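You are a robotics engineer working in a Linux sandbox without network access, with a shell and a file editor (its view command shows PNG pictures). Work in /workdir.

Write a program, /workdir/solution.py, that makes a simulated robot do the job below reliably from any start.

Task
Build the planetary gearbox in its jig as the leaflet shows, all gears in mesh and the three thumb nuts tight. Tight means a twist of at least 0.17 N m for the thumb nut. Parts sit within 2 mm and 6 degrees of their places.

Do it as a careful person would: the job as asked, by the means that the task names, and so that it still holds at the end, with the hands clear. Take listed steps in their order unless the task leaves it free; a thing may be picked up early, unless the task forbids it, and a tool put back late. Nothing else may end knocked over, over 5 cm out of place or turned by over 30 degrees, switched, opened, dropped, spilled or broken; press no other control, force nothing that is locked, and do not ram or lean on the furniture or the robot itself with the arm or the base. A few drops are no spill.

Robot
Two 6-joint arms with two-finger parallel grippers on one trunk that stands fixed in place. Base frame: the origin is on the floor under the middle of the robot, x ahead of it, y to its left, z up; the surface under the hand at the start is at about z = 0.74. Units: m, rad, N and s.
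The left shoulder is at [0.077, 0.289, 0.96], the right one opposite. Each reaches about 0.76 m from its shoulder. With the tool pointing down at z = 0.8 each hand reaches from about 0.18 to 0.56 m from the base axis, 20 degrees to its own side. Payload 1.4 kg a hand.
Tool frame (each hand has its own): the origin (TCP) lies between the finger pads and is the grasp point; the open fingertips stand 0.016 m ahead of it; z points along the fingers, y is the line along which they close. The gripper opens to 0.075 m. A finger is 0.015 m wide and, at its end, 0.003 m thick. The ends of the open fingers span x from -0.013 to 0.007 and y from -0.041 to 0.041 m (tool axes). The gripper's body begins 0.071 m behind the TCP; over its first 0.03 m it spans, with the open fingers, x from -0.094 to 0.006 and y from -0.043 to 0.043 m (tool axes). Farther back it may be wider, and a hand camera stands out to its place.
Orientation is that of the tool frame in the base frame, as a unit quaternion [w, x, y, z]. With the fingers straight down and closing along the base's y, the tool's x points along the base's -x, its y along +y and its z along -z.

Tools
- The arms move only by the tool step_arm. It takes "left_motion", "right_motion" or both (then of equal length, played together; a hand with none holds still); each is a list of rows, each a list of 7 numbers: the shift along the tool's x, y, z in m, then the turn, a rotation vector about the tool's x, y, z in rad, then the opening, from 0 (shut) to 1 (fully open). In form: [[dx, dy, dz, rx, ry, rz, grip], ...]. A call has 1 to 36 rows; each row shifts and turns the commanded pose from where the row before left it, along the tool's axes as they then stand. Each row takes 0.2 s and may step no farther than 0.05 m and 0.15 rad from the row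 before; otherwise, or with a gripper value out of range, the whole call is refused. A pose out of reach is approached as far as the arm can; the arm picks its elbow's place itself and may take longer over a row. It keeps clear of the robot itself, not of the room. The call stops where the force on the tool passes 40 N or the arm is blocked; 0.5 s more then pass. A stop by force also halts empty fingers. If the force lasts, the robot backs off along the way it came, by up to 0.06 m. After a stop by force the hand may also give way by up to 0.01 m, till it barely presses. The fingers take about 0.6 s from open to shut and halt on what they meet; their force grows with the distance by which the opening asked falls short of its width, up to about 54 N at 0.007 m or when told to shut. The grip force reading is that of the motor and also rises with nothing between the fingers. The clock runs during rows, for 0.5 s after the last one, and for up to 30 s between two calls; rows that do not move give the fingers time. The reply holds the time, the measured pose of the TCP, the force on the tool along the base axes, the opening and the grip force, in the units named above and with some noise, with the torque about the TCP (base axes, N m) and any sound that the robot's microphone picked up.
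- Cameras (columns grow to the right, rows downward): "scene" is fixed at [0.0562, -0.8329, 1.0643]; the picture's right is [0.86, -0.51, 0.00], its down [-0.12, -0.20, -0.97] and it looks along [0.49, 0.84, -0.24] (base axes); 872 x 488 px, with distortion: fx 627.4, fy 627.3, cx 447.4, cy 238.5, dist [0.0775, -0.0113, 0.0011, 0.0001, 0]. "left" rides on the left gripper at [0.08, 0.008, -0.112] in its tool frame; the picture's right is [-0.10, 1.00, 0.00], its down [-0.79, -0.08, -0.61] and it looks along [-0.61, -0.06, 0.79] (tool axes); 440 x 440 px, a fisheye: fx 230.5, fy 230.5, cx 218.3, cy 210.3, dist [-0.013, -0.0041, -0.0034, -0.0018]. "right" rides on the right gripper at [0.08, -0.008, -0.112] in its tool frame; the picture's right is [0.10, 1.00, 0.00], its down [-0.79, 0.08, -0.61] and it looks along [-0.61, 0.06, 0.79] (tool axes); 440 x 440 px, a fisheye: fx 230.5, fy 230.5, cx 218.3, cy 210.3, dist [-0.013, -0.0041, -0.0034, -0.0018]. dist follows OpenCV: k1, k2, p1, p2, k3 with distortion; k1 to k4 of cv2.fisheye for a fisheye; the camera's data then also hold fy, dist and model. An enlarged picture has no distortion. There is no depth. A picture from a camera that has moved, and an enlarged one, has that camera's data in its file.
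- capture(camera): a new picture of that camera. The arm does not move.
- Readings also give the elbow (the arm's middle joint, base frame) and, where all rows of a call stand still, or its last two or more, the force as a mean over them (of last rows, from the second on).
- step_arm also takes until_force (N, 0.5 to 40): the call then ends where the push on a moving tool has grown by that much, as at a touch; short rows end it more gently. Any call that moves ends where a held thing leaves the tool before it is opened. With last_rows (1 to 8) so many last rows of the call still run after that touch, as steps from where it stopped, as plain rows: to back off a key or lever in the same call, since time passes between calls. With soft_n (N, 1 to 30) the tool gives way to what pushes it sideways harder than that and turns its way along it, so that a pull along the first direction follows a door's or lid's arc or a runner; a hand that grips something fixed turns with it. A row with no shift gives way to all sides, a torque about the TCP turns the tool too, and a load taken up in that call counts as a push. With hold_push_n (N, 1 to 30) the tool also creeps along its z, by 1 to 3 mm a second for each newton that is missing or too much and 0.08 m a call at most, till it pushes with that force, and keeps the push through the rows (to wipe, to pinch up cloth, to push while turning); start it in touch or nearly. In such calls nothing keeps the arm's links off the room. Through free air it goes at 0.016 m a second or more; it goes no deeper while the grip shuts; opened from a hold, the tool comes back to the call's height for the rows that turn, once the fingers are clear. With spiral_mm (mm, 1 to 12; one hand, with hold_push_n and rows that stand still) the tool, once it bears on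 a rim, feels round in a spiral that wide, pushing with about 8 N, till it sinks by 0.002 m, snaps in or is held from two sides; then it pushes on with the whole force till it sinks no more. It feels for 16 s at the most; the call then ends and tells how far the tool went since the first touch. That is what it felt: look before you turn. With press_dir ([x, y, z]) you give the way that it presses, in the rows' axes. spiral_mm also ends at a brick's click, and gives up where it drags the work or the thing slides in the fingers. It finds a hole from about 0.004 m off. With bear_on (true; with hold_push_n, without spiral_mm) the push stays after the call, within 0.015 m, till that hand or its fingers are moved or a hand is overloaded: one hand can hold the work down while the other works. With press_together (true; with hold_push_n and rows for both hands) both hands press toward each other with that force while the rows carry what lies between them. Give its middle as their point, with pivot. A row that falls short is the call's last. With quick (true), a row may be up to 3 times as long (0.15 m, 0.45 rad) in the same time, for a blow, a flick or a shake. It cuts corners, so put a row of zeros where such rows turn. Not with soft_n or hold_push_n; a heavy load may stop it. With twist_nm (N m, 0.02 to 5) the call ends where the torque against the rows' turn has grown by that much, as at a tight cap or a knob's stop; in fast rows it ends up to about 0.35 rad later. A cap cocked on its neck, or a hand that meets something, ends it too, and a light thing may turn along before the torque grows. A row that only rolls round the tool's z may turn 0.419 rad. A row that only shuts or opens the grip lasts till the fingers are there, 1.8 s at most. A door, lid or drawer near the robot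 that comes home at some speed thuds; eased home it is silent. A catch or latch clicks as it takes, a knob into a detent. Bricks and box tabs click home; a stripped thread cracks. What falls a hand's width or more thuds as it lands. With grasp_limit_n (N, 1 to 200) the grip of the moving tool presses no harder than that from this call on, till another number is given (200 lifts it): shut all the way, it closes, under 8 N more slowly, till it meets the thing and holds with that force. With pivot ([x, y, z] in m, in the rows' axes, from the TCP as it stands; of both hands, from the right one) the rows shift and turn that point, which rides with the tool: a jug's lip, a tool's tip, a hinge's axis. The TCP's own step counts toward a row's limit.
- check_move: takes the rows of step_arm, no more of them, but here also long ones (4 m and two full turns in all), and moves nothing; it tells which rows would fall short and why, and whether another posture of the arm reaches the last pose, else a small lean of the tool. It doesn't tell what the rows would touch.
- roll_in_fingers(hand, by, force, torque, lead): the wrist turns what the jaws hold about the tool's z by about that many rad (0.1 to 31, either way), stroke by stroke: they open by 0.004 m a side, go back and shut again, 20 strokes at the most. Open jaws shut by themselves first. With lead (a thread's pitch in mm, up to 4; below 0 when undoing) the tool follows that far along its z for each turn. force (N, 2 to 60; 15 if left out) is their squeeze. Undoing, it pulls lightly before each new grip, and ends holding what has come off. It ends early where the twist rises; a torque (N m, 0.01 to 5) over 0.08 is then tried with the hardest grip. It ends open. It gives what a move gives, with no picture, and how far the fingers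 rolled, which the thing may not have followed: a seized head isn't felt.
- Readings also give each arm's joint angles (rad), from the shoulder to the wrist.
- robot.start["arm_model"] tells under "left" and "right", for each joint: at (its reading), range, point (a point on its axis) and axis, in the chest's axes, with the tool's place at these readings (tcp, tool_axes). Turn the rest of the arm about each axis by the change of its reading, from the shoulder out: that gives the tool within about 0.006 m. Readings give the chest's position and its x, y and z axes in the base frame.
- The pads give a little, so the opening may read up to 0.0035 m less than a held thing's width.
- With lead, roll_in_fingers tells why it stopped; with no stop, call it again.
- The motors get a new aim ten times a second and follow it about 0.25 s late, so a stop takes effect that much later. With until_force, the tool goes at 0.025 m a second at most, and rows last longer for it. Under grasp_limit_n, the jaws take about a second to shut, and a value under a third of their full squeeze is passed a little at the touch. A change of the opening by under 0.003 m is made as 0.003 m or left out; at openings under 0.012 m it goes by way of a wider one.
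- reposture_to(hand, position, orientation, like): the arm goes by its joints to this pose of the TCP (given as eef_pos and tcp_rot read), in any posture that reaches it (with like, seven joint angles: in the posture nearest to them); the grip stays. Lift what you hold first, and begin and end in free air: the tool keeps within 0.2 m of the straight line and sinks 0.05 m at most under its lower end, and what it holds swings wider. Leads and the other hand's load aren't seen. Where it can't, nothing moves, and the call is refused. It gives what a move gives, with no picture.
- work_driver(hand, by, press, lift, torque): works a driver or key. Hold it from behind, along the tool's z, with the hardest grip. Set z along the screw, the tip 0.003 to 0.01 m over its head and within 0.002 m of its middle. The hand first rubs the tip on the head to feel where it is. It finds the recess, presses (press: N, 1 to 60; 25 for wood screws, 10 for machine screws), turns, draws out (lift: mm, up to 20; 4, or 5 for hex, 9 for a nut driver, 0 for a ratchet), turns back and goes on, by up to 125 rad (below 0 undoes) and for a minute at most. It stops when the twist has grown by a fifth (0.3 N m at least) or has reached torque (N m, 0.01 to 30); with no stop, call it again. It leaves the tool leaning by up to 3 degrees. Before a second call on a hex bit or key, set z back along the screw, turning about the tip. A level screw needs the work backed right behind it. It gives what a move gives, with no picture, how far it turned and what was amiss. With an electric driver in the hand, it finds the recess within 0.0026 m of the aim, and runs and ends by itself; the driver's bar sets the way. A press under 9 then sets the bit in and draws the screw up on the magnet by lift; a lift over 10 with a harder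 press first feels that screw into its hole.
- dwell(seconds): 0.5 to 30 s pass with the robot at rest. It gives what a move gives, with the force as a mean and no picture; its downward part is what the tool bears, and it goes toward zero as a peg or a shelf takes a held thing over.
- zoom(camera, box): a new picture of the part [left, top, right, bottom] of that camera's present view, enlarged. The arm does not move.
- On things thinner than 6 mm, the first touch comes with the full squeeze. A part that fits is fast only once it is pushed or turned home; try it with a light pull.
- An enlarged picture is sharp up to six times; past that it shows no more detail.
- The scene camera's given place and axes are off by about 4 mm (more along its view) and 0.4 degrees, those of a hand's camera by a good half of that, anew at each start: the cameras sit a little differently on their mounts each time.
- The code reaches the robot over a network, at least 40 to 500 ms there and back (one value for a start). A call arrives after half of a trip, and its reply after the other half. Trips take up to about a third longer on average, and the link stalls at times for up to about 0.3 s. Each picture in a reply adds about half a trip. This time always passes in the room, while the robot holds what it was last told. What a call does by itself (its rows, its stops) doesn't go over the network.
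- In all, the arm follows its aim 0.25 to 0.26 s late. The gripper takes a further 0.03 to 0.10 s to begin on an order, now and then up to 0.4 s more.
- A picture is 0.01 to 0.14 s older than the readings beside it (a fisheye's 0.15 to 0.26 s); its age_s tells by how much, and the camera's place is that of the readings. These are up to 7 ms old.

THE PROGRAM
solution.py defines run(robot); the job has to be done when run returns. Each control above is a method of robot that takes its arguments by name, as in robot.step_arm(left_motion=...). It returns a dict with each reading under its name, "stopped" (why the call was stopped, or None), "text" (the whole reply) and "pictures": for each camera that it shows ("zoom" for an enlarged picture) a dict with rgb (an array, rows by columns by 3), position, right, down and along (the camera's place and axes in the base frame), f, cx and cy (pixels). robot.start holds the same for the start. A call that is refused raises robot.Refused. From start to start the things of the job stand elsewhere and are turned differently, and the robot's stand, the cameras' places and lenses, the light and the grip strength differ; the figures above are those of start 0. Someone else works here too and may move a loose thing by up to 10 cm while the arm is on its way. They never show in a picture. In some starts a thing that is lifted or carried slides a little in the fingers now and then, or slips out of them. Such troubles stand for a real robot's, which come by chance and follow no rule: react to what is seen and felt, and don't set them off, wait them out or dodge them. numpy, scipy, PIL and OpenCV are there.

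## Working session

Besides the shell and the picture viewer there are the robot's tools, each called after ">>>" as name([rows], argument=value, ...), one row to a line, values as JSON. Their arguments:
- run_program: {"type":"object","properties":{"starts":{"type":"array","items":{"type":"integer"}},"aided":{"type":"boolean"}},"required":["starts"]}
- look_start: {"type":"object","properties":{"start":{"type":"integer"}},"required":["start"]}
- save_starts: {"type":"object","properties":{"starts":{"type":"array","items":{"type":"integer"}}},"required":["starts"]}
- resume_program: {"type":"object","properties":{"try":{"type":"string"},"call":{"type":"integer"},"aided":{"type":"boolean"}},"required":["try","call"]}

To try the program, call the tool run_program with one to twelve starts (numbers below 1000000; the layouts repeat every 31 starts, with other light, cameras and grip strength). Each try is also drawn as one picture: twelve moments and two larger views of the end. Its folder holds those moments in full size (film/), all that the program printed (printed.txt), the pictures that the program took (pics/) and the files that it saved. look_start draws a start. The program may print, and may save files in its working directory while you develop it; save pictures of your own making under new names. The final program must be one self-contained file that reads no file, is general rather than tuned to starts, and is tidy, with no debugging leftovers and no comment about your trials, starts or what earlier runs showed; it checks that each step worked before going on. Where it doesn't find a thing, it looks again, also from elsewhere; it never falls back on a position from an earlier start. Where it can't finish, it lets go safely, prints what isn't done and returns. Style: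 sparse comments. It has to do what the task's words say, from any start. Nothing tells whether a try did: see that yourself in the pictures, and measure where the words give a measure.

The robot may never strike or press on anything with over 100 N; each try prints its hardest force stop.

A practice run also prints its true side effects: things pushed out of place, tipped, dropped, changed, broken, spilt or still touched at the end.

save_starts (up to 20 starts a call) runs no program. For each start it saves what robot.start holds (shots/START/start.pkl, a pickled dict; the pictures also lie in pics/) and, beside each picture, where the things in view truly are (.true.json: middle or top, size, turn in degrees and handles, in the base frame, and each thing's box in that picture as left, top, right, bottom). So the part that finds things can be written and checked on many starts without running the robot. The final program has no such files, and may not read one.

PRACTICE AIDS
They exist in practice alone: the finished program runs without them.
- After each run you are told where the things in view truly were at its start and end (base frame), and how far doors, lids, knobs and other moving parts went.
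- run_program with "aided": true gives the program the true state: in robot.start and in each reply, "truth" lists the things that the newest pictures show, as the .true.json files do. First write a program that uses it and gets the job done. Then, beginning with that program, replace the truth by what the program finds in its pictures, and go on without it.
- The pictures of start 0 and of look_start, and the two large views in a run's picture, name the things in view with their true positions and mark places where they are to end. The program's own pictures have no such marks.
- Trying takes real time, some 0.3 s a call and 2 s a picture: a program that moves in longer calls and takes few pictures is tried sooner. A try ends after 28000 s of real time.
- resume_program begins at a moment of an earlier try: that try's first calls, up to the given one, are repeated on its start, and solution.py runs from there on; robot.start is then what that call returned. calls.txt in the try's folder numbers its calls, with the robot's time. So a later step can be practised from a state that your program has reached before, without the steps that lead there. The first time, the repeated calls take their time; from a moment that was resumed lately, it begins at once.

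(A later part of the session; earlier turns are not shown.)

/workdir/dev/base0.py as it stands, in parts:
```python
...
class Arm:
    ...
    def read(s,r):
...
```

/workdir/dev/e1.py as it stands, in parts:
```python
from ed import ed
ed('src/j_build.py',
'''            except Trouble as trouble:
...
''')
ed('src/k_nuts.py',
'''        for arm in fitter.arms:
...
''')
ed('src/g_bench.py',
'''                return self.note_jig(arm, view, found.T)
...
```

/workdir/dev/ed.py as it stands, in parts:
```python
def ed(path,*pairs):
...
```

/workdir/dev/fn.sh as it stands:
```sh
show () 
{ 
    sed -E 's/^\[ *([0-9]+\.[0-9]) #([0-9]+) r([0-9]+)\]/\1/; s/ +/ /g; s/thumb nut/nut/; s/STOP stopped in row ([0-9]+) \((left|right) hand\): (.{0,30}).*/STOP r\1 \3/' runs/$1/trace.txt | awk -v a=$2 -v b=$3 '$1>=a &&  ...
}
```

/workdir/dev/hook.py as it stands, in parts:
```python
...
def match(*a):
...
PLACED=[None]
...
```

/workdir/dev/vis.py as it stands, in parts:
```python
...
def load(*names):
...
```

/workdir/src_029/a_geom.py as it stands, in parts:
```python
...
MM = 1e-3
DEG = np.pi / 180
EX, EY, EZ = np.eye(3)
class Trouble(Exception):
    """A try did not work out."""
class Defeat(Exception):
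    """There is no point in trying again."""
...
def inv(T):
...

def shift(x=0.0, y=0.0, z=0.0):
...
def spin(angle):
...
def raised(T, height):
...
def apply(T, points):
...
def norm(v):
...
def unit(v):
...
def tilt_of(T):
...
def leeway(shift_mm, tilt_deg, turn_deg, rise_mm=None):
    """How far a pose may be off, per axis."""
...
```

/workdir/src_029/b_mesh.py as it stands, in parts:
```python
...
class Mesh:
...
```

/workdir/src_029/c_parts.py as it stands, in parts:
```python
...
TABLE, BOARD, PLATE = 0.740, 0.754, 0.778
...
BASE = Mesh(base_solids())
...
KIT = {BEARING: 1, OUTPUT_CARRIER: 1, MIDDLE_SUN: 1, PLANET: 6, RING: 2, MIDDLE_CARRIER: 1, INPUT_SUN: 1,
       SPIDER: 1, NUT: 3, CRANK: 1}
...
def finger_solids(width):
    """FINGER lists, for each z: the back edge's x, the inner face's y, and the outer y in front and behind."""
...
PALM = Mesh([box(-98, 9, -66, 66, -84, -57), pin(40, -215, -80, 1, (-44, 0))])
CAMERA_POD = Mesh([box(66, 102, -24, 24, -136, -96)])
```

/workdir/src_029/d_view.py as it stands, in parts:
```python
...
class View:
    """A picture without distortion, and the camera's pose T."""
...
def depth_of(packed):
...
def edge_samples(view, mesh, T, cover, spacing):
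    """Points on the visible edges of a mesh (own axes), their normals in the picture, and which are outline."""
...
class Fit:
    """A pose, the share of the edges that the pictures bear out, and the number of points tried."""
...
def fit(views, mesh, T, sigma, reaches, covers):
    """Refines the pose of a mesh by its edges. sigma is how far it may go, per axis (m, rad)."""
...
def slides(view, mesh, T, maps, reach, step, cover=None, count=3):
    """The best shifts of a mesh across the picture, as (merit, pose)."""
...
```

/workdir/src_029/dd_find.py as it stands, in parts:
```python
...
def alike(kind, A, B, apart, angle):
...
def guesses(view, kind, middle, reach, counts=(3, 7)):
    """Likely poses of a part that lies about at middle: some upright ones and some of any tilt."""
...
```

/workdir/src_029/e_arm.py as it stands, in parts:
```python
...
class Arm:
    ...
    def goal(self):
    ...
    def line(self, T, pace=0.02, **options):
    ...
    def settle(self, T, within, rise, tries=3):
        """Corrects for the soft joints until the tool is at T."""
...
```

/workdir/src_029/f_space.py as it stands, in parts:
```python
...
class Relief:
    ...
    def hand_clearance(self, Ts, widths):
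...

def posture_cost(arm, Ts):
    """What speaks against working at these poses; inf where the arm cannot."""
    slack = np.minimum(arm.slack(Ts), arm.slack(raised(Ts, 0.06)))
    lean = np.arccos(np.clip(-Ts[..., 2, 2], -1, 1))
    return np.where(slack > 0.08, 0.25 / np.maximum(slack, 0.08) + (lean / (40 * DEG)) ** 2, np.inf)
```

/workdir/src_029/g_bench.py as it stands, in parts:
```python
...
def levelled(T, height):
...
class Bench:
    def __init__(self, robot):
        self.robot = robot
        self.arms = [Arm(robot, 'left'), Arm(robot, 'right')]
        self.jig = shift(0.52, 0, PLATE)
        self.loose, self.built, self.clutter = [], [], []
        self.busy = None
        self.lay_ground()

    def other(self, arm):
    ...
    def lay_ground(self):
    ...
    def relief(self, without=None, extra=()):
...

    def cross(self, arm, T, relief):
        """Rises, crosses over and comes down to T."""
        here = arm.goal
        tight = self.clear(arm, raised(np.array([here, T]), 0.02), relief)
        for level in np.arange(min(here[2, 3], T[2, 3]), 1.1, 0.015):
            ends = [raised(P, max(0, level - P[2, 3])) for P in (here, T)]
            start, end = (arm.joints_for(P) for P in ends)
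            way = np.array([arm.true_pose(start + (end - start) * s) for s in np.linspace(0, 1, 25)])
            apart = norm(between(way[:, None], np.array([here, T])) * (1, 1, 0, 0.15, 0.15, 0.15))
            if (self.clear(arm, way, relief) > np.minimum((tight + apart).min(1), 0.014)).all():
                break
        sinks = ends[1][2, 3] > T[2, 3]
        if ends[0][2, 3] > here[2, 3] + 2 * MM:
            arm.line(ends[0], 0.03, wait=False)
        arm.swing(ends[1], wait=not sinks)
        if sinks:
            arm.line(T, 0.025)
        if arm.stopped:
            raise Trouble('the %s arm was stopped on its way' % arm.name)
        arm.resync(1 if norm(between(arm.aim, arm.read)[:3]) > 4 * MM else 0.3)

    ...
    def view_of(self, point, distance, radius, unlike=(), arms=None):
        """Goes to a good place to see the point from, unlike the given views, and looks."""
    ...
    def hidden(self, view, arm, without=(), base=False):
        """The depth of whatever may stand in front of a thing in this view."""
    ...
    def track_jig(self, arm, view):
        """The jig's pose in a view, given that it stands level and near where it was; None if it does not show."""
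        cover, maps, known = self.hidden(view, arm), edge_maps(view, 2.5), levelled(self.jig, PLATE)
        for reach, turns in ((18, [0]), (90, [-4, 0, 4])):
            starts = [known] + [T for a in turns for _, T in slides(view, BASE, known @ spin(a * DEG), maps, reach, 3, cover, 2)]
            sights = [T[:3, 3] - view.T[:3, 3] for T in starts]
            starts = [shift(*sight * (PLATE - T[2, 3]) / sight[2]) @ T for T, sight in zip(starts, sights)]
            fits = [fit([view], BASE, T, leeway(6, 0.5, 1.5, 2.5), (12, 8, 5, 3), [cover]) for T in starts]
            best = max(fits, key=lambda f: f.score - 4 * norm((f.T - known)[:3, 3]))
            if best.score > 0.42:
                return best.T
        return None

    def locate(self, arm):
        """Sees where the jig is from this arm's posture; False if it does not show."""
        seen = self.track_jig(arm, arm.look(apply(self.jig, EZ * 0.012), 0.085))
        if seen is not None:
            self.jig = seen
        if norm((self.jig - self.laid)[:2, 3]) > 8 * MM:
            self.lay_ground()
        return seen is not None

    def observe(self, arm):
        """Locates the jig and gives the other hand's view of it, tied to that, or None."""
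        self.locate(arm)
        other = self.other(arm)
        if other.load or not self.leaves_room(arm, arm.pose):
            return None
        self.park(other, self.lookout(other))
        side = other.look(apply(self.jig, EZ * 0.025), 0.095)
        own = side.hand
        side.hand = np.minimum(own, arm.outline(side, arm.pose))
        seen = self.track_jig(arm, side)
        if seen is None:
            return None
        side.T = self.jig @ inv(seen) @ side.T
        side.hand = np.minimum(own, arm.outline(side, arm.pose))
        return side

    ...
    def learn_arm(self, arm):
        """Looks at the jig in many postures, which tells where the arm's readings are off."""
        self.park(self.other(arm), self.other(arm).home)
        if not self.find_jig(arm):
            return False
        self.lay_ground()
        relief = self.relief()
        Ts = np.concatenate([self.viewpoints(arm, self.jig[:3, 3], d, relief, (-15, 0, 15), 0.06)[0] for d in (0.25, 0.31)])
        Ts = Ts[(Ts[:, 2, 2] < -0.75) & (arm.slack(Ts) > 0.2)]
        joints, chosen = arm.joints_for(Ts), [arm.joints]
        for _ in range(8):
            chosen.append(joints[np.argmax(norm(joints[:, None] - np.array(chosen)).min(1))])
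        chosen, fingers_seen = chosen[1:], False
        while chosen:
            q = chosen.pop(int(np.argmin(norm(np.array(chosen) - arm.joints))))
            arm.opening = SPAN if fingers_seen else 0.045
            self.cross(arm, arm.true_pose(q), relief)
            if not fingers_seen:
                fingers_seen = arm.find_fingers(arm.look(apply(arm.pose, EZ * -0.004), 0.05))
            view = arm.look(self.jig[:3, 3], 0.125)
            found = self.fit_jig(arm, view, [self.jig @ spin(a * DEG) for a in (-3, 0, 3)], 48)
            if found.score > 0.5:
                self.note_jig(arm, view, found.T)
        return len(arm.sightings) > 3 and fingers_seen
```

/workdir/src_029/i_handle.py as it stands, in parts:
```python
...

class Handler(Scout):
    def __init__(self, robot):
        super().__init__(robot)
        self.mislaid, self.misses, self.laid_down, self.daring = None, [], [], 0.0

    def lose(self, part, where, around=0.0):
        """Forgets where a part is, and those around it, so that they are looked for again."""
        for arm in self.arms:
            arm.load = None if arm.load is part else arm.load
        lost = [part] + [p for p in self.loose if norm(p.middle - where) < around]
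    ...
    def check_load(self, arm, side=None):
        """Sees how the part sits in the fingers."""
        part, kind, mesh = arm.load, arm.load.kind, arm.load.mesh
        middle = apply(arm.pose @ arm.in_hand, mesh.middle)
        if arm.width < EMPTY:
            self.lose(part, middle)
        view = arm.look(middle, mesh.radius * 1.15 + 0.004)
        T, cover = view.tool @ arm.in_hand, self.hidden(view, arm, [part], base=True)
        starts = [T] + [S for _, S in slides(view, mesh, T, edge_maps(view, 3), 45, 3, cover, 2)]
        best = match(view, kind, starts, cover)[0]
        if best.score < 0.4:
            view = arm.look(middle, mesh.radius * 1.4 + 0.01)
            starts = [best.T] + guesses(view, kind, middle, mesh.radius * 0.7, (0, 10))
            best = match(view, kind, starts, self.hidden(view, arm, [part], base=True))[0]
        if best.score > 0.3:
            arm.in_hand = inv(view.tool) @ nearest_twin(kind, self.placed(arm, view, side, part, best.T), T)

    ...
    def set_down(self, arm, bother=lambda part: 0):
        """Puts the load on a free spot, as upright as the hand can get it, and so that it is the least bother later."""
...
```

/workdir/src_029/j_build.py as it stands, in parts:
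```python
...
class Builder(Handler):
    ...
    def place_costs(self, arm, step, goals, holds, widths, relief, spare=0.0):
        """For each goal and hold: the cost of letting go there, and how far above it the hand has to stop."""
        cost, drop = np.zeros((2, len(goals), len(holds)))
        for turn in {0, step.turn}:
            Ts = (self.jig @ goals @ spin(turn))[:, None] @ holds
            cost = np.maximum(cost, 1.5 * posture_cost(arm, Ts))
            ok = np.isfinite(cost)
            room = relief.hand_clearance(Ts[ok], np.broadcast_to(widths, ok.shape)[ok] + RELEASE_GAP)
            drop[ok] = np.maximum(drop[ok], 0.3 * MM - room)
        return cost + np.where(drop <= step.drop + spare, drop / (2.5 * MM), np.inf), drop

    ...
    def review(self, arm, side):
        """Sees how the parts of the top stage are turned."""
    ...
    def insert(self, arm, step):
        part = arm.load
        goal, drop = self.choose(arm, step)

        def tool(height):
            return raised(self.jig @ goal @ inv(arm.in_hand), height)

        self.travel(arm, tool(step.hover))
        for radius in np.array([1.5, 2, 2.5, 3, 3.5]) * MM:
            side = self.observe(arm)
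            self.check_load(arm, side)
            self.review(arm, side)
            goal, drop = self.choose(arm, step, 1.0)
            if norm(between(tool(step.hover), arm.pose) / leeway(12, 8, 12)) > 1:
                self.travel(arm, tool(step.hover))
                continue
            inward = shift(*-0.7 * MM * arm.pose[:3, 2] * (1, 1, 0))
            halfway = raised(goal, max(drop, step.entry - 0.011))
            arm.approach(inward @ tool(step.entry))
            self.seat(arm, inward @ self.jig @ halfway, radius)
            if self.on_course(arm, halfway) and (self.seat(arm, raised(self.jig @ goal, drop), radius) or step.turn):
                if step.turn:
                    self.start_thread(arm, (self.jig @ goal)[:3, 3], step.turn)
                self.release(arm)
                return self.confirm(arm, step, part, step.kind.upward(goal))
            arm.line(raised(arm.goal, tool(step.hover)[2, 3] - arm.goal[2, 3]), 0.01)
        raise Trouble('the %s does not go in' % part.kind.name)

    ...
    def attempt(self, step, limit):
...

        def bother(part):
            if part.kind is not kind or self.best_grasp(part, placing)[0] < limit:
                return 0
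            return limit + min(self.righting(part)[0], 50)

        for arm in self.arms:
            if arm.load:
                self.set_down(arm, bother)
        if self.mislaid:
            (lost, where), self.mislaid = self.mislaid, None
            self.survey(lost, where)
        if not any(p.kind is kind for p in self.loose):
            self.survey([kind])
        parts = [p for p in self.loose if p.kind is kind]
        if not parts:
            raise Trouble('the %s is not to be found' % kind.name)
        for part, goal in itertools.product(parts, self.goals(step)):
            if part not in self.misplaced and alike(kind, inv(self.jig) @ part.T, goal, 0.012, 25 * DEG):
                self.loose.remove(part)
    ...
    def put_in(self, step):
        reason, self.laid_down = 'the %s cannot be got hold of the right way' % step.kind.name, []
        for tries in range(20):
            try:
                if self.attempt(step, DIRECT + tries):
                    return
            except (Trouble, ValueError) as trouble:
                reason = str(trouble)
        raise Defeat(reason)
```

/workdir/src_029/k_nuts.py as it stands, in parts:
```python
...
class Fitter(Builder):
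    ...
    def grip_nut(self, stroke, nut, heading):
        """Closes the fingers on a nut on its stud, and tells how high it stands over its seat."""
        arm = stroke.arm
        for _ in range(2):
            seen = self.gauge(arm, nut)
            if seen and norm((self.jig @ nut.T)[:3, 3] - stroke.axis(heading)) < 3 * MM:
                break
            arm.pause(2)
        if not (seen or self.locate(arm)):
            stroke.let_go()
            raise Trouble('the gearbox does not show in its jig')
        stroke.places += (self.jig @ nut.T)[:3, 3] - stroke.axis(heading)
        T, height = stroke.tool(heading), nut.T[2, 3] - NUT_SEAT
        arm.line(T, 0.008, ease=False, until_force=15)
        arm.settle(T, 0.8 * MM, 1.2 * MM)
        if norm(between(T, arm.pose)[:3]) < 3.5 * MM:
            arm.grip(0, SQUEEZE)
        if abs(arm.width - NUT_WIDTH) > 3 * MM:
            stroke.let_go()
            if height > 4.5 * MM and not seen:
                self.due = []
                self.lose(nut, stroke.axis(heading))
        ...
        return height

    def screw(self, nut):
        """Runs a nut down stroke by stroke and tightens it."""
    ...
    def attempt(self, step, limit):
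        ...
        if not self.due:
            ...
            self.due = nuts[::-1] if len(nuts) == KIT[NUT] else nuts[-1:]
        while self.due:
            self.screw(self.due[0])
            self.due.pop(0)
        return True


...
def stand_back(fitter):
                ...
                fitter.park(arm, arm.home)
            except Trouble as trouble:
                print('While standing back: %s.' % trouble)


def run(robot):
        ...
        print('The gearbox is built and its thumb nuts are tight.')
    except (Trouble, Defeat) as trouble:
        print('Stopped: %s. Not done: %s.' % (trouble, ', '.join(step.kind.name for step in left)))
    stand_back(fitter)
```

```bash
cd /workdir; cat > dev/t51.py <<'E'
# failed jig views: try variants
import sys,pickle,glob,re,time; sys.path.insert(0,'/workdir/dev')
from feas import *
M={k.name:k.mesh for k in KIT}; M['base']=BASE
def getview(run,n):
    d=pickle.load(open(glob.glob(f'runs/{run}/v/{int(n):03d}_*.pkl')[0],'rb'))
    w=View(cv2.imdecode(d['rgb'],1),d['f'],*d['centre'],d['T']); w.tool=d['tool']
    w.hand=cv2.erode(depth_of(w.cover([(Mesh(finger_solids(d['width'])),w.tool),(PALM,w.tool),(CAMERA_POD,w.tool)])),np.ones((7,7)))
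    return w,d
for run in sys.argv[1:]:
    lines=open(f'runs/{run}/trace.txt').read().split('\n'); last=None
    for l in lines:
        m=re.search(r'\] (jig|JIG JUMP) v(\d+)',l)
        if m: last=int(m[2])
        m=re.search(r'NO JIG v(\d+)',l)
        if not m: continue
        w,d=getview(run,m[1]); J=getview(run,last)[1]['bodies'][0][1]; F=d['bodies'][0][1]
        known=levelled(J,PLATE); built=[(M[n],inv(F)@T) for n,T in d['bodies'][1:]]
        def cov(T): return np.minimum(w.hand,cv2.erode(depth_of(w.cover([(m,T@P) for m,P in built])),np.ones((3,3))))
        cover=cov(known); ahead=unit((known-w.T)[:3,3]*(1,1,0)); out=[]
        for s in (-10,-7,-4,0,4,7,10):
            f=fit([w],BASE,shift(*ahead*s*MM)@known,leeway(6,0.5,1.5,2.5),(12,8,5,3),[cover]); out.append('%.2f'%f.score)
            if s==-10 or f.score>best.score: best=f
        print(run,m[1],d['arm'],' '.join(out),np.round((best.T-known)[:3,3]*1e3,1),'n %d'%best.count,'elev %.0f'%(np.arcsin(unit((w.T-known)[:3,3])[2])/DEG),'dist %.0f'%(norm((w.T-known)[:3,3])*1e3))
E
OMP_NUM_THREADS=1 python dev/t51.py 029_start160 029_start163 029_start164 029_start165 029_start170 029_start181 027_start152 027_start153 023_start16
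```

```text
029_start160 522 left 0.34 0.36 0.37 0.32 0.17 0.12 0.13 [-5.2 -5.  -1.5] n 184 elev 35 dist 122
029_start160 523 left 0.33 0.36 0.36 0.32 0.15 0.13 0.13 [-5.2 -5.  -1.5] n 187 elev 35 dist 122
029_start160 526 left 0.34 0.35 0.69 0.69 0.34 0.22 0.12 [-2.6 -2.2 -1.4] n 90 elev 36 dist 120
029_start160 529 left 0.34 0.34 0.68 0.69 0.34 0.22 0.12 [-2.5 -2.1 -1.4] n 90 elev 36 dist 120
029_start163 484 left 0.38 0.33 0.43 0.64 0.34 0.21 0.18 [-0.3  1.4 -1.3] n 167 elev 36 dist 126
029_start164 508 right 0.20 0.57 0.57 0.16 0.18 0.14 0.14 [ 1.8 -4.9 -1.7] n 395 elev 30 dist 167
029_start164 509 right 0.20 0.57 0.57 0.16 0.18 0.13 0.14 [ 1.9 -4.9 -1.7] n 396 elev 30 dist 167
029_start165 432 right 0.54 0.54 0.54 0.22 0.18 0.18 0.23 [ 2.9 -5.2 -1.9] n 413 elev 33 dist 188
029_start165 433 right 0.55 0.54 0.55 0.21 0.17 0.18 0.19 [ 2.9 -5.1 -1.9] n 409 elev 33 dist 188
029_start165 436 right 0.21 0.62 0.63 0.62 0.19 0.17 0.18 [ 2.2 -2.9 -1.8] n 353 elev 34 dist 187
029_start165 439 right 0.22 0.62 0.62 0.62 0.19 0.17 0.18 [ 2.1 -2.9 -1.7] n 353 elev 34 dist 187
029_start170 502 right 0.25 0.58 0.58 0.19 0.19 0.19 0.31 [ 1.7 -4.2 -0.6] n 254 elev 33 dist 160
029_start170 503 right 0.24 0.58 0.58 0.20 0.20 0.19 0.30 [ 1.6 -4.2 -0.5] n 255 elev 33 dist 160
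029_start181 193 left 0.19 0.69 0.69 0.22 0.21 0.28 0.29 [-3.2 -0.  -2.9] n 533 elev 38 dist 154
027_start152 425 right 0.11 0.13 0.15 0.21 0.11 0.10 0.08 [ 4.7 -2.8  2.9] n 417 elev 37 dist 180
027_start152 426 right 0.28 0.61 0.61 0.18 0.22 0.17 0.17 [ 2.3 -4.3 -2.5] n 455 elev 36 dist 180
027_start152 429 right 0.20 0.62 0.62 0.24 0.22 0.12 0.17 [ 3.8 -3.  -0.8] n 412 elev 37 dist 179
027_start152 432 right 0.20 0.59 0.62 0.61 0.22 0.12 0.16 [ 3.9 -2.9 -0.8] n 417 elev 37 dist 179
027_start152 435 right 0.20 0.19 0.61 0.61 0.21 0.13 0.16 [ 4.  -2.9 -0.7] n 416 elev 37 dist 179
027_start153 476 right 0.06 0.08 0.07 0.07 0.07 0.06 0.07 [ 4.1 -6.  -0.4] n 485 elev 34 dist 179
027_start153 477 right 0.11 0.08 0.07 0.11 0.07 0.08 0.10 [-3.1  0.1 -0.5] n 391 elev 34 dist 179
027_start153 483 right 0.10 0.09 0.10 0.10 0.09 0.07 0.07 [ 6.4 -9.5  0.6] n 533 elev 28 dist 170
027_start153 486 right 0.11 0.13 0.09 0.10 0.07 0.12 0.13 [ 2.2 -5.2 -2.2] n 466 elev 29 dist 172
027_start153 489 right 0.11 0.09 0.10 0.10 0.08 0.08 0.06 [ 6.  -9.9  1.2] n 525 elev 28 dist 170
027_start153 492 right 0.11 0.10 0.11 0.11 0.07 0.10 0.10 [ 1.9 -2.9 -0.1] n 407 elev 29 dist 171
027_start153 498 right 0.12 0.07 0.10 0.17 0.11 0.12 0.12 [-0.4 -3.1 -1.1] n 377 elev 27 dist 172
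023_start16 228 left 0.36 0.53 0.53 0.15 0.20 0.18 0.17 [ 0.7  2.  -3. ] n 446 elev 16 dist 129
023_start16 406 left 0.16 0.23 0.24 0.17 0.31 0.29 0.27 [ 0.7  5.1 -1.6] n 226 elev 56 dist 161
```

```bash
cd /workdir; . dev/fn.sh; t=$(grep -m1 "NO JIG" runs/029_start183/trace.txt | sed -E 's/^\[ *([0-9]+).*/\1/'); show 029_start183 $((t-75)) $((t+1)) " jig v" | cut -c1-130; echo; grep -h " held v" runs/029*/trace.txt runs/027*/trace.txt runs/023*/trace.txt| python -c "
import sys,re,numpy as np
R=[]
for l in sys.stdin:
    m=re.search(r'held v\d+ (.*) edge (\S+) width (\S+) change \[(.*)\]',l); c=np.array(m[4].split(),float)
    R.append((m[1],float(m[2]),np.linalg.norm(c[:3]),np.linalg.norm(c[3:])))
print(len(R))
for r in R:
    if r[3]>25 or r[1]<0.4: print('%s %.2f %.0fmm %.0fdeg'%r,end='; ')
"
```

```text
1466.9 NUT v484 0.56 z 45.64 [0.1 -0.1] tilt 0.5 jig [549.9 -83.4]
1474.0 orbit -112 got -112 [-0.0 0.1 0.2] F [-2.4 -1.7 0.5] twist 0.051 w 23.8
1479.1 NUT v487 0.57 z 45.26 [0.1 -0.1] tilt 0.4 jig [549.8 -83.3]
1487.6 STOP r13 the torque grew by the amount 
1487.6 orbit -112 got -89 [1.2 -0.1 -0.4] F [1.4 1.7 2.9] twist -0.105 w 23.2
1491.5 NUT v490 0.58 z 44.60 [0.1 -0.2] tilt 0.3 jig [549.9 -83.4]
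1495.9 orbit -2 got -3 [0.0 1.4 0.8] F [-2.8 -1.2 1.8] twist 0.156 w 23.5
1496.8 orbit -2 got -2 [0.5 0.9 0.8] F [-3.3 -1.5 0.0] twist 0.214 w 23.5
1497.7 orbit -2 got -2 [0.7 0.8 1.0] F [-0.3 -0.1 1.3] twist 0.229 w 23.2
1498.6 orbit -2 got -3 [0.4 1.2 0.8] F [2.2 -0.2 3.5] twist 0.305 w 23.2
1499.5 orbit -2 got -2 [0.8 0.9 1.2] F [3.2 1.1 1.2] twist 0.315 w 23.2
1500.3 orbit -2 got -2 [0.6 0.8 0.7] F [2.7 1.0 2.5] twist 0.314 w 23.2
1501.2 orbit -2 got -2 [0.6 0.9 0.7] F [2.5 0.7 3.0] twist 0.293 w 23.2
1502.1 orbit -2 got -2 [0.5 1.1 0.6] F [-4.4 -2.0 0.1] twist 0.288 w 23.2
1503.0 orbit -2 got -2 [0.6 1.3 0.8] F [0.6 -0.5 1.5] twist 0.352 w 23.2
1503.9 orbit -2 got -2 [0.6 1.3 0.9] F [2.5 0.9 2.3] twist 0.380 w 23.2
1503.9 TIGHT
1506.2 CHECKPOINT 15 1068
1506.2 === STEP 16 nut
1506.2 PICK nut left lean 45 in part 63 tilt 40 w 24.20 slack 0.76
1514.3 identify v491 nut OK edge 0.63 col 0.62 n 270 tilt 35 [-143.6 -149.8 -27.9] low 739.6
1520.1 lower [-0.2 -0.7 16.9 -0.1 -0.4 -0.2] -> [-0.6 0.6 1.0 0.2 -0.1 -0.2] F [-0.4 0.3 1.1]
1521.2 picked width 23.5 [-1.1 -0.0 0.3 -0.2 -0.0 -0.2] [-1.2 2.7 2.1]
1521.2 goal [52.0 0.0 50.9 180.0] drop 0.00 lean 63 slack 0.91
1531.7 held v495 nut edge 0.64 width 23.5 change [0.4 -0.7 -0.6 -0.7 1.0 -0.5]
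1531.7 goal [52.0 0.0 50.9 180.0] drop 0.00 lean 64 slack 0.94
1537.0 approach [-0.4 0.2 0.5 0.1 0.3 0.2] calls 4
1537.9 lower [-0.4 0.2 3.6 0.1 0.3 0.2] -> [0.4 0.2 0.1 0.1 0.3 0.1] F [0.7 -1.1 -0.4]
1537.9 held v500 nut edge 0.57 width 23.5 change [-5.3 -2.3 -0.8 9.5 -173.0 -20.1]
1537.9 OFF COURSE [0.4 -2.7 5.1 -97.2 -144.4 -0.6]
1537.9 TRUE gearbox spider [-8.6 7.2 45.1] yaw 29 tilt 2
1537.9 TRUE nut [-26.8 41.1 55.0] yaw 25 tilt 2
1541.9 NO JIG v501 edge 0.00 n 0 change None
1541.9 JIG JUMP v502 edge 0.43 n 475 change [5.4 -5.7 -0.7 -0.2 0.1 -0.4]
1541.9 held v503 nut edge 0.00 width 23.5 change [0.0 0.0 0.0 0.0 0.0 0.0]
1541.9 TROUBLE the nut cannot be put in as it is held
1541.9 SET DOWN nut
1541.9 TRUE gearbox spider [-18.6 13.1 53.1] yaw 30 tilt 8
1541.9 TRUE nut [-39.9 48.0 58.1] yaw 26 tilt 8

1697
planet 0.26 0mm 0deg; planet 0.30 0mm 0deg; thumb nut 0.81 14mm 177deg; thumb nut 0.40 10mm 87deg; thumb nut 0.43 4mm 89deg; thumb nut 0.57 6mm 174deg; thumb nut 0.00 0mm 0deg; thumb nut 0.70 5mm 164deg; thumb nut 0.64 19mm 108deg; thumb nut 0.36 1mm 11deg; crank 0.49 26mm 53deg; crank 0.58 22mm 47deg; crank 0.55 25mm 55deg; crank 0.63 8mm 30deg; thumb nut 0.50 27mm 163deg; thumb nut 0.28 0mm 0deg; thumb nut 0.72 27mm 165deg; planet 0.60 17mm 88deg; planet 0.51 17mm 88deg; input sun 0.58 0mm 30deg; planet 0.37 16mm 89deg; planet 0.51 7mm 90deg; planet 0.63 6mm 89deg; planet 0.52 9mm 90deg; thumb nut 0.59 14mm 91deg; thumb nut 0.29 0mm 0deg; planet 0.60 16mm 87deg; planet 0.58 10mm 86deg; planet 0.38 0mm 1deg; planet 0.52 14mm 87deg; planet 0.48 9mm 88deg; planet 0.46 12mm 87deg; planet 0.49 11mm 90deg; 
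```

```bash
cd /workdir; cat > dev/t52.py <<'E'
import sys,pickle,glob,re,time; sys.path.insert(0,'/workdir/dev')
from feas import *
M={k.name:k.mesh for k in KIT}; M['base']=BASE
def getview(run,n):
    d=pickle.load(open(glob.glob(f'{run}/v/{int(n):03d}_*.pkl')[0],'rb'))
    w=View(cv2.imdecode(d['rgb'],1),d['f'],*d['centre'],d['T']); w.tool=d['tool']
    w.hand=cv2.erode(depth_of(w.cover([(Mesh(finger_solids(d['width'])),w.tool),(PALM,w.tool),(CAMERA_POD,w.tool)])),np.ones((7,7)))
    return w,d
shares={}
for run in sorted(glob.glob('runs/029*')+glob.glob('runs/027*')):
    for l in open(f'{run}/trace.txt'):
        m=re.search(r'held v(\d+) (.*) edge (\S+) width (\S+) change \[(.*)\]',l)
        if not m: continue
        c=np.array(m[5].split(),float); big=norm(c[3:])>12
        if not big and m[2]!='thumb nut': continue
        try: w,d=getview(run,m[1])
        except IndexError: continue
        n,T=d['bodies'][0]; B=[(M[k],d['jig']@P) for k,P in d['built']]+[(BASE,d['jig'])]
        cover=np.minimum(w.hand,cv2.erode(depth_of(w.cover(B)),np.ones((3,3))))
        a,b=(edge_samples(w,M[n],T,cv,4.0)[2].sum() for cv in (cover,w.hand))
        if big or a<0.7*b: print(run[5:],m[1],m[2],m[3],'%.0fmm %.0fdeg'%(norm(c[:3]),norm(c[3:])),'n %d of %d'%(a,b))
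E
OMP_NUM_THREADS=1 python dev/t52.py; cat src/dd_find.py | sed -n 60,128p
```

```text
027_start132 540 crank 0.62 5mm 23deg n 226 of 226
027_start132 548 crank 0.49 26mm 53deg n 134 of 134
027_start132 580 crank 0.51 4mm 18deg n 284 of 284
027_start132 588 crank 0.58 22mm 47deg n 163 of 163
027_start132 604 crank 0.55 25mm 55deg n 149 of 149
027_start132 608 crank 0.63 8mm 30deg n 185 of 185
027_start142 465 thumb nut 0.50 27mm 163deg n 108 of 245
027_start142 468 thumb nut 0.28 0mm 0deg n 21 of 150
027_start142 470 thumb nut 0.72 27mm 165deg n 159 of 159
027_start143 223 planet 0.60 17mm 88deg n 75 of 540
027_start143 227 planet 0.51 17mm 88deg n 333 of 670
027_start144 177 input sun 0.58 0mm 30deg n 632 of 632
027_start150 245 planet 0.37 16mm 89deg n 105 of 519
027_start150 251 planet 0.51 7mm 90deg n 688 of 688
027_start154 207 planet 0.63 6mm 89deg n 103 of 540
027_start154 209 planet 0.52 9mm 90deg n 575 of 575
027_start154 353 thumb nut 0.52 1mm 13deg n 440 of 440
029_start164 388 thumb nut 0.47 4mm 13deg n 388 of 388
029_start170 246 planet 0.57 5mm 24deg n 741 of 741
029_start173 383 thumb nut 0.81 14mm 177deg n 25 of 203
029_start173 387 thumb nut 0.40 10mm 87deg n 131 of 178
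029_start173 389 thumb nut 0.43 4mm 89deg n 165 of 165
029_start181 189 planet 0.68 4mm 13deg n 795 of 795
029_start183 500 thumb nut 0.57 6mm 174deg n 27 of 286
029_start183 503 thumb nut 0.00 0mm 0deg n 0 of 277
029_start183 505 thumb nut 0.70 5mm 164deg n 223 of 223
029_start183 506 thumb nut 0.64 19mm 108deg n 430 of 430
029_start184 343 ring 0.60 5mm 16deg n 976 of 976
029_start184 354 ring 0.82 7mm 15deg n 118 of 118
                spots = [[(some(np.argwhere(mask[::2, ::2].T) * 2, 60) - 90) * PATCH / 70 for mask in masks]
                         for masks in patches(stage, kind, T, 8)]
                rim = (stage.project(apply(T, P[use])) - 90) * PATCH / 70
                kind.aspects.append((R, np.arctan2(*normal[use].T[::-1]), rim, spots))
    return kind.aspects


def alike(kind, A, B, apart, angle):
    if norm(apply(A, kind.mesh.middle) - apply(B, kind.mesh.middle)) > apart:
        return False
    return (np.einsum('ij,kij->k', A[:3, :3], (B @ kind.symmetries)[:, :3, :3]) > 1 + 2 * np.cos(angle)).any()


def guesses(view, kind, middle, reach, counts=(3, 7)):
    """Likely poses of a part that lies about at middle: some upright ones and some of any tilt."""
    cell = kind.mesh.radius / PATCH
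    n = int(reach / cell) + 1
    half = int(PATCH * 1.35) + n
    patch = view.turned(aligning(EZ, unit(middle - view.T[:3, 3])), middle, cell / 3, 3 * half)
    camera, edges = patch.T, edge_maps(patch, 1.8)
    colours = [cv2.GaussianBlur(colour_map(patch, c, norm(middle - camera[:3, 3])), (0, 0), 1.5) for c in kind.colours.values()]
    layers = np.concatenate([edges - 0.7 * edges.mean(0), colours])[:, ::3, ::3].copy()
    windows = np.lib.stride_tricks.sliding_window_view(layers, (2 * n + 1,) * 2, (1, 2))
    rolls = np.arange(0, 360, 7.5) * DEG
    turns = about(EZ, rolls)

    def gather(layer, spots):
        at = np.round(spots @ turns[:, :2, :2].swapaxes(1, 2)).astype(int) + half - n
        return windows[layer, at[..., 1], at[..., 0]].sum(1).reshape(len(at), -1) / max(len(spots), 1)

    found = []
    for R, angles, rim, spots in aspects(kind):
        merit = gather(np.round((angles + rolls[:, None]) / np.pi * 8).astype(int) % 8, rim)
        for layer, (inside, around) in enumerate(spots, 8):
            weight = (0.5 if kind.mesh.radius > 0.03 else 0.15) * min(len(inside) / 20, 1)
            merit += weight * (gather(layer, inside) - gather(layer, around))
        best = merit.argmax(1)
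        found += zip(merit.max(1), camera[:3, :3] @ turns @ R, best % (2 * n + 1) - n, best // (2 * n + 1) - n)
    found.sort(key=lambda f: -f[0])
    upright = [f for f in found if (abs(f[1][2, 2]) if kind.flips else f[1][2, 2]) > np.cos(11 * DEG)]
    chosen = []
    for group, total in zip((upright, found), np.cumsum(counts)):
        for _, R, du, dv in group[:300]:
            T = pose(R, middle + camera[:3, :2] @ (du, dv) * cell - R @ kind.mesh.middle)
            if len(chosen) < total and not any(alike(kind, T, other, 3 * cell, 14 * DEG) for other in chosen):
                chosen.append(T)
    return chosen


def match(view, kind, starts, cover):
    """Fits a part from each start and rates the outcome by edges and colour; the best comes first."""
    def rated(T):
        found = fit([view], kind.mesh, T, leeway(5, 12, 12), (16, 11, 7, 5, 3), [cover])
        found.T = kind.upward(found.T)
        distance = norm(apply(found.T, kind.mesh.middle) - view.T[:3, 3])
        found.contrasts = []
        for colour, masks in zip(kind.colours.values(), patches(view, kind, found.T, int(0.002 * view.f / distance) + 1)):
            inside, around = (colour_map(view, colour, distance)[mask & (cover > distance)] for mask in masks)
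            found.contrasts.append(inside.sum() / (len(inside) + 30) - around.sum() / (len(around) + 30))
        found.colour = max(0.0, *found.contrasts)
        level = min(tilt_of(found.T), np.pi - tilt_of(found.T) if kind is NUT else np.pi) < 5 * DEG
        found.merit = (found.score + 0.25 * found.colour + 0.06 * level) * min(1, found.count / 60)
        return found

    fits = sorted(map(rated, starts), key=lambda f: -f.merit)
    fits += [rated(f.T) for f in fits[:3]]
    if kind in (MIDDLE_SUN, INPUT_SUN):
        fits.append(rated(max(fits, key=lambda f: f.merit).T @ spin(30 * DEG)))
    return sorted(fits, key=lambda f: -f.merit)
```

```bash
cd /workdir; python - <<'E'
import re,glob,collections
S=collections.defaultdict(lambda:[0,0,0])
for f in sorted(glob.glob('runs/029*/trace.txt')+glob.glob('runs/027*/trace.txt')+glob.glob('runs/023*/trace.txt')):
    kind=None; lean=None; bad=0
    for l in open(f):
        m=re.search(r'=== STEP \d+ (.*)',l)
        if m: kind=m[1]
        m=re.search(r' goal .* lean (\d+)',l)
        if m: lean=int(m[1])
        if 'OFF COURSE' in l: bad+=1
        if lean is not None and re.search(r'\] (PLACED|MISPLACED|TROUBLE)',l):
            k=(kind,min(lean//5*5,70) if lean>=45 else 0); S[k][0]+=1; S[k][1]+=']'+' PLACED' not in l; S[k][2]+=bad>0; lean=None; bad=0
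for k in sorted(S): print(k,S[k])
E
```

```text
('bearing', 0) [44, 9, 1]
('crank', 0) [28, 0, 0]
('crank', 60) [1, 0, 0]
('input sun', 0) [34, 0, 0]
('middle carrier', 0) [37, 3, 4]
('middle sun', 0) [36, 4, 3]
('middle sun', 45) [2, 0, 2]
('middle sun', 55) [1, 0, 0]
('output carrier', 0) [29, 0, 1]
('output carrier', 45) [3, 0, 0]
('output carrier', 55) [3, 0, 0]
('planet', 0) [202, 8, 10]
('planet', 45) [11, 2, 1]
('planet', 50) [2, 0, 1]
('planet', 55) [2, 0, 2]
('planet', 60) [1, 1, 1]
('ring', 0) [85, 21, 6]
('ring', 45) [5, 4, 1]
('ring', 50) [3, 2, 3]
('ring', 55) [4, 2, 0]
('spider', 0) [37, 3, 1]
('thumb nut', 0) [94, 5, 4]
('thumb nut', 45) [8, 1, 0]
('thumb nut', 55) [1, 0, 1]
('thumb nut', 60) [4, 3, 3]
('thumb nut', 65) [1, 0, 0]
('thumb nut', 70) [2, 1, 0]
```

```bash
cd /workdir/dev; python - <<'E'
from ed import ed
ed('src/f_space.py',
'''def posture_cost(arm, Ts):
    """What speaks against working at these poses; inf where the arm cannot."""
    slack = np.minimum(arm.slack(Ts), arm.slack(raised(Ts, 0.06)))
    lean = np.arccos(np.clip(-Ts[..., 2, 2], -1, 1))
    return np.where(slack > 0.08, 0.25 / np.maximum(slack, 0.08) + (lean / (40 * DEG)) ** 2, np.inf)
''','''def lean_of(Ts):
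    return np.pi - tilt_of(Ts)


def posture_cost(arm, Ts):
    """What speaks against working at these poses; inf where the arm cannot."""
    slack = np.minimum(arm.slack(Ts), arm.slack(raised(Ts, 0.06)))
    return np.where(slack > 0.08, 0.25 / np.maximum(slack, 0.08) + (lean_of(Ts) / (40 * DEG)) ** 2, np.inf)
''')
ed('src/g_bench.py',
'''        self.busy = None
        self.lay_ground()
''','''        self.busy, self.in_sight = None, True
        self.lay_ground()
''',
'''    def cross(self, arm, T, relief):
        """Rises, crosses over and comes down to T."""
        here = arm.goal
''','''    def free_fingers(self, arm, relief):
        """Lifts an empty hand as far as its fingers need in order to open or shut."""
        wanted, widths = arm.opening, np.linspace(arm.width, arm.opening, 9)
        lift = 6 * MM - relief.hand_clearance(np.tile(arm.goal, (9, 1, 1)), widths).min()
        if lift > 1 * MM and np.ptp(widths) > 3 * MM and not arm.load:
            arm.opening = arm.width
            arm.line(raised(arm.goal, lift))
            arm.opening = wanted

    def cross(self, arm, T, relief):
        """Rises, crosses over and comes down to T."""
        self.free_fingers(arm, relief)
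        here = arm.goal
''',
'''        for reach, turns in ((18, [0]), (90, [-4, 0, 4])):
            starts = [known] + [T for a in turns for _, T in slides(view, BASE, known @ spin(a * DEG), maps, reach, 3, cover, 2)]
''','''        ahead = unit((known - view.T)[:3, 3] * (1, 1, 0))
        for reach, turns, steps, enough in ((18, [0], [0], 0.52), (90, [-4, 0, 4], [-8, -4, 0, 4, 8], 0.42)):
            starts = [shift(*ahead * step * MM) @ known for step in steps]
            starts += [T for a in turns for _, T in slides(view, BASE, known @ spin(a * DEG), maps, reach, 3, cover, 2)]
''',
'''            fits = [fit([view], BASE, T, leeway(6, 0.5, 1.5, 2.5), (12, 8, 5, 3), [cover]) for T in starts]
            best = max(fits, key=lambda f: f.score - 4 * norm((f.T - known)[:3, 3]))
            if best.score > 0.42:
''','''            fits += [fit([view], BASE, T, leeway(6, 0.5, 1.5, 2.5), (12, 8, 5, 3), [cover]) for T in starts]
            best = max(fits, key=lambda f: f.score - 4 * norm((f.T - known)[:3, 3]))
            if best.score > enough:
''',
'''        ahead = unit((known - view.T)[:3, 3] * (1, 1, 0))
''','''        ahead, fits = unit((known - view.T)[:3, 3] * (1, 1, 0)), []
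''',
'''        if seen is not None:
            self.jig = seen
        if norm((self.jig - self.laid)[:2, 3]) > 8 * MM:
            self.lay_ground()
        return seen is not None
''','''        self.jig, self.in_sight = (self.jig, False) if seen is None else (seen, True)
        if norm((self.jig - self.laid)[:2, 3]) > 8 * MM:
            self.lay_ground()
        return self.in_sight

    def regain_jig(self):
        """Looks for the jig from other sides if it did not show the last time."""
        views = []
        while not self.in_sight:
            if len(views) == 4:
                raise Defeat('the gearbox is no longer in its jig')
            arm, view = self.view_of(apply(self.jig, EZ * 0.012), 0.27, 0.085, views)
            views.append(view)
            self.locate(arm)
''',
'''        side.T = self.jig @ inv(seen) @ side.T
''','''        side.T, self.in_sight = self.jig @ inv(seen) @ side.T, True
''',
'''        Ts = Ts[(Ts[:, 2, 2] < -0.75) & (arm.slack(Ts) > 0.2)]
''','''        Ts = Ts[arm.slack(Ts) > 0.2]
        if len(Ts) < 8:
            return False
        Ts = Ts[lean_of(Ts) <= np.sort(lean_of(Ts))[:20].max(initial=41 * DEG)]
''')
ed('src/i_handle.py',
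'''class Handler(Scout):
''','''def credible(view, kind, fits, expected, cover):
    """The first of the fits of which enough is in plain view: a little if it is as expected, else most of it."""
    for found in fits:
        shown, whole = (len(edge_samples(view, kind.mesh, found.T, c, 4.0)[0]) for c in (cover, view.hand))
        if shown > (40 if alike(kind, found.T, expected, 0.006, 15 * DEG) else max(100, 0.6 * whole)):
            return found
    return Fit(expected)


class Handler(Scout):
''',
'''        best = match(view, kind, starts, cover)[0]
''','''        best = credible(view, kind, match(view, kind, starts, cover), T, cover)
''',
'''            starts = [best.T] + guesses(view, kind, middle, mesh.radius * 0.7, (0, 10))
            best = match(view, kind, starts, self.hidden(view, arm, [part], base=True))[0]
''','''            starts = [best.T] + guesses(view, kind, middle, mesh.radius * 0.7, (0, 10))
            cover = self.hidden(view, arm, [part], base=True)
            best = credible(view, kind, match(view, kind, starts, cover), T, cover)
''')
ed('src/j_build.py',
'''            cost = np.maximum(cost, 1.5 * posture_cost(arm, Ts))
''','''            cost = np.maximum(cost, 1.5 * posture_cost(arm, Ts) + ((lean_of(Ts) / DEG - 50).clip(0) / 4) ** 2)
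''',
'''            side = self.observe(arm)
            self.check_load(arm, side)
            self.review(arm, side)
''','''            side = self.observe(arm)
            if not self.in_sight:
                raise Trouble('the gearbox does not show in its jig')
            self.check_load(arm, side)
            self.review(arm, side)
''',
'''            halfway = raised(goal, max(drop, step.entry - 0.011))
''','''            halfway, hover = raised(goal, max(drop, step.entry - 0.011)), tool(step.hover)[2, 3]
''',
'''            arm.line(raised(arm.goal, tool(step.hover)[2, 3] - arm.goal[2, 3]), 0.01)
''','''            arm.line(raised(arm.goal, hover - arm.goal[2, 3]), 0.01)
''',
'''                self.set_down(arm, bother)
        if self.mislaid:
''','''                self.set_down(arm, bother)
        self.regain_jig()
        if self.mislaid:
''')
ed('src/k_nuts.py',
'''        while self.due:
            self.screw(self.due[0])
''','''        while self.due:
            self.regain_jig()
            self.screw(self.due[0])
''',
'''        arm.settle(T, 0.8 * MM, 1.2 * MM)
''','''        arm.settle(T, 0.8 * MM, 1.2 * MM)
        arm.settle(T, 2 * MM, 2.5 * MM)
''',
'''            except Trouble as trouble:
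                print('While''','''            except (Trouble, ValueError) as trouble:
                print('While''',
'''    except (Trouble, Defeat) as trouble:
''','''    except (Trouble, Defeat, ValueError) as trouble:
''')
E
grep -n "def tilt_of" -A3 ../src/a_geom.py; grep -n "class Trouble" -A8 ../src/*.py; cd ..; dev/build.sh dev/hook.py dev/exp9.py; cat dev/mock.py
```

```text
84:def tilt_of(T):
85-    return np.arccos(np.clip(T[..., 2, 2], -1, 1))
86-
87-
../src/a_geom.py:13:class Trouble(Exception):
../src/a_geom.py-14-    """A try did not work out."""
../src/a_geom.py-15-
../src/a_geom.py-16-
../src/a_geom.py-17-class Defeat(Exception):
../src/a_geom.py-18-    """There is no point in trying again."""
../src/a_geom.py-19-
../src/a_geom.py-20-
../src/a_geom.py-21-# ---------------------------------------------------------------- rigid motions
ATTR? told
# python dev/mock.py runs/.../state.pkl : runs solution.py against a kinematic stand-in
import sys, os, pickle, time
os.environ.setdefault('MOCK_START',os.path.dirname(sys.argv[1]).split('start')[-1]); src=open('/workdir/solution.py').read(); exec(compile(src,'/workdir/solution.py','exec'))
COL=dict(blue=(50,90,200),green=(70,190,70),yellow=(235,195,40),orange=(245,130,30),white=(245,245,240),red=(215,45,45),teal=(50,190,175),black=(45,42,40),purple=(140,70,200))
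class Mock:
    class Refused(Exception): pass
        S=pickle.load(open(path,'rb')); s.start=S['start']; s.t=0.0; s.jig=S['jig']
        s.parts=[Part(KINDS[n],T) for n,T in S['loose']]+[Part(KINDS[n],s.jig@T) for n,T in S.get('built',[])]
        s.arms={}
        for k,n in enumerate(('left','right')):
            a=Arm(s,n); a.errors,a.seat,a.given_mount,a.lens=S['arms'][k]; a.held=None
            if 'more' in S: a.aim=S['more'][k][0]
            else: a.aim=a.forward(a.joints_for(pose(pointing(0,0),(0.27,-0.44*a.side,1.0))))
            s.arms[n]=a
        s.ground=Mesh([box(-135,135,-350,350,-38,-24)]); s.n=0
    def reply(s):
        r=dict(time=s.t,stopped=None,text='',pictures={})
        for n,a in s.arms.items():
            q=a.inverse(a.aim); x,y,z,w=Rotation.from_matrix(a.aim[:3,:3]).as_quat()
            r.update({n+'_tcp_rot':[w,x,y,z],n+'_eef_pos':list(a.aim[:3,3]),n+'_joint angles':list(np.insert(q,2,0)),n+'_width':a.width,n+'_wrist_force':[0,0,0],n+'_ft_torque':[0,0,getattr(s,'tw',0)+0.04],n+'_gripper_force':0})
        return r
    def tool(s,a): return a.true_pose(a.inverse(a.aim))
    def dwell(s,seconds): s.t+=seconds; return s.reply()
    def step_arm(s,left_motion=None,right_motion=None,**k):
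        for n,rows in (('left',left_motion),('right',right_motion)):
            if rows is None: continue
            a=s.arms[n]; assert 1<=len(rows)<=36
            for r in rows:
                r=np.array(r); assert norm(r[:3])<=0.05 and norm(r[3:6])<=0.15+1e-9 and 0<=r[6]<=1,r
                a.aim=a.aim@pose(rot(r[3:6]),r[:3]); s.t+=0.2; T=s.tool(a); want=r[6]*SPAN
                q=a.inverse(a.aim)
                if norm(between(a.forward(q),a.aim)[:3])>0.003 or min((q-LOWEST).min(),(HIGHEST-q).min())<-0.06: say('MOCK out of reach',q)
                if a.held and want>a.width+0.001: s.drop(a.held); a.held=None
                if not a.held:
                    for p in s.parts if want<a.width-0.001 else ():
                        P=apply(inv(T)@p.T,p.kind.cloud); P=P[(P[:,2]<0.016)&(P[:,2]>0.004)&(P[:,0]<0.0065)&(P[:,0]>-0.006)&(abs(P[:,1])<a.width/2)]
                        if len(P)>5 and np.ptp(P[:,1])>want: a.held=p; a.rel=inv(T)@p.T; want=np.ptp(P[:,1])-0.001; break
                    a.width=want
                if a.held:
                    old=a.held.T; a.held.T=T@a.rel; J=inv(s.jig)@old
                    if a.held.kind is NUT and J[2,3]<0.0512 and J[2,3]>0.04 and norm(J[:2,3])<0.06:
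                        d=wrap(yaw_of(a.held.T)-yaw_of(old)); z=getattr(a.held,'z',0.0509)+d*THREAD; a.held.z=z; a.held.T[:3,3]=old[:3,3]; a.held.T[2,3]=PLATE+min(z,0.0509); s.tw=max(0,(NUT_SEAT-z)/THREAD*0.46)
                        if 'twist_nm' in k and s.tw>k['twist_nm'] and d<-0.01: s.t+=0.5; r=s.reply(); r['stopped']='twist'; return r
        s.t+=0.5; return s.reply()
    def drop(s,p):
        J=inv(s.jig)@p.T
        if norm(J[:2,3])<0.06:
            hs=[st.height for st in STEPS if st.kind is p.kind]; h=max([x for x in hs if x<J[2,3]+0.004] or [hs[0]])
            if p.kind is NUT: h=J[2,3]
            p.T=s.jig@pose(about(EZ,yaw_of(p.kind.upward(J))),(*J[:2,3],h))
        elif tilt_of(p.kind.upward(p.T))<42*DEG: p.T=pose(about(EZ,yaw_of(p.kind.upward(p.T))),(*p.T[:2,3],BOARD-p.kind.bottom))
    def zoom(s,camera,box):
        a=s.arms[camera]; L=a.lens; l,t,r,b=box; assert 0<=l<r<=440 and 0<=t<b<=440
        d=np.array([(l,(t+b)/2),(r,(t+b)/2),((l+r)/2,t),((l+r)/2,b)])-(L['cx'],L['cy']); X=unit(d)*np.tan(norm(d)/L['f'])[:,None]
        lo,hi=X.min(0),X.max(0); f=440/(hi-lo).max(); c=220-(lo+hi)/2*f; T=s.tool(a)
        v=View(np.zeros((440,440,3),np.uint8),f,*c,T@a.mount); im=np.full((440,440,3),150.0); best=np.zeros((440,440),np.int64)
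        B=[(s.ground,s.jig,(215,180,120)),(BASE,s.jig,(190,188,185)),(STANDS,s.jig,(50,48,45)),(Mesh(finger_solids(a.width)),T,(30,30,30))]+[(p.mesh,p.T,COL[p.kind.colour]) for p in s.parts]+[(m,s.tool(o),(30,30,30)) for o in s.arms.values() if o is not a for m in (Mesh(finger_solids(o.width)),PALM,CAMERA_POD)]
        for mesh,M,col in B:
            if mesh is s.ground:
                P=apply(inv(s.jig),v.on_level(np.dstack(np.meshgrid(np.arange(440),np.arange(440))),BOARD)); im[(abs(P[...,0])<0.135)&(abs(P[...,1])<0.35)]=col; continue
            k=v.cover([(mesh,M)]); m=k>best
            if m.any():
                best[m]=k[m]; C=np.where((mesh.skins=='steel')[:,None],(120,120,125),np.where((mesh.skins=='brass')[:,None],(200,160,60),col))
                im[m]=(C*(0.62+0.38*(mesh.normals@M[:3,:3].T@unit(np.array([0.35,0.2,1]))))[:,None])[face_of(k[m])]
        C=a.aim@a.given_mount; s.t+=0.2
        rgb=(cv2.GaussianBlur(im,(0,0),0.8)+np.random.randn(440,440,3)*2).clip(0,255).astype(np.uint8)
        return dict(pictures=dict(zoom=dict(rgb=rgb,f=f,cx=c[0],cy=c[1],position=C[:3,3],right=C[:3,0],down=C[:3,1],along=C[:3,2])))
if __name__=='__main__':
    path=os.path.abspath(sys.argv[1]); d='/workdir/mock/'+(sys.argv[2] if len(sys.argv)>2 else 'a'); os.system(f'rm -rf {d}; mkdir -p {d}'); os.chdir(d)
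    os.environ['MOCK_STATE']=path[len('/workdir/runs/'):]
    m=Mock(path); run(m); print('done',m.t,time.process_time())
```

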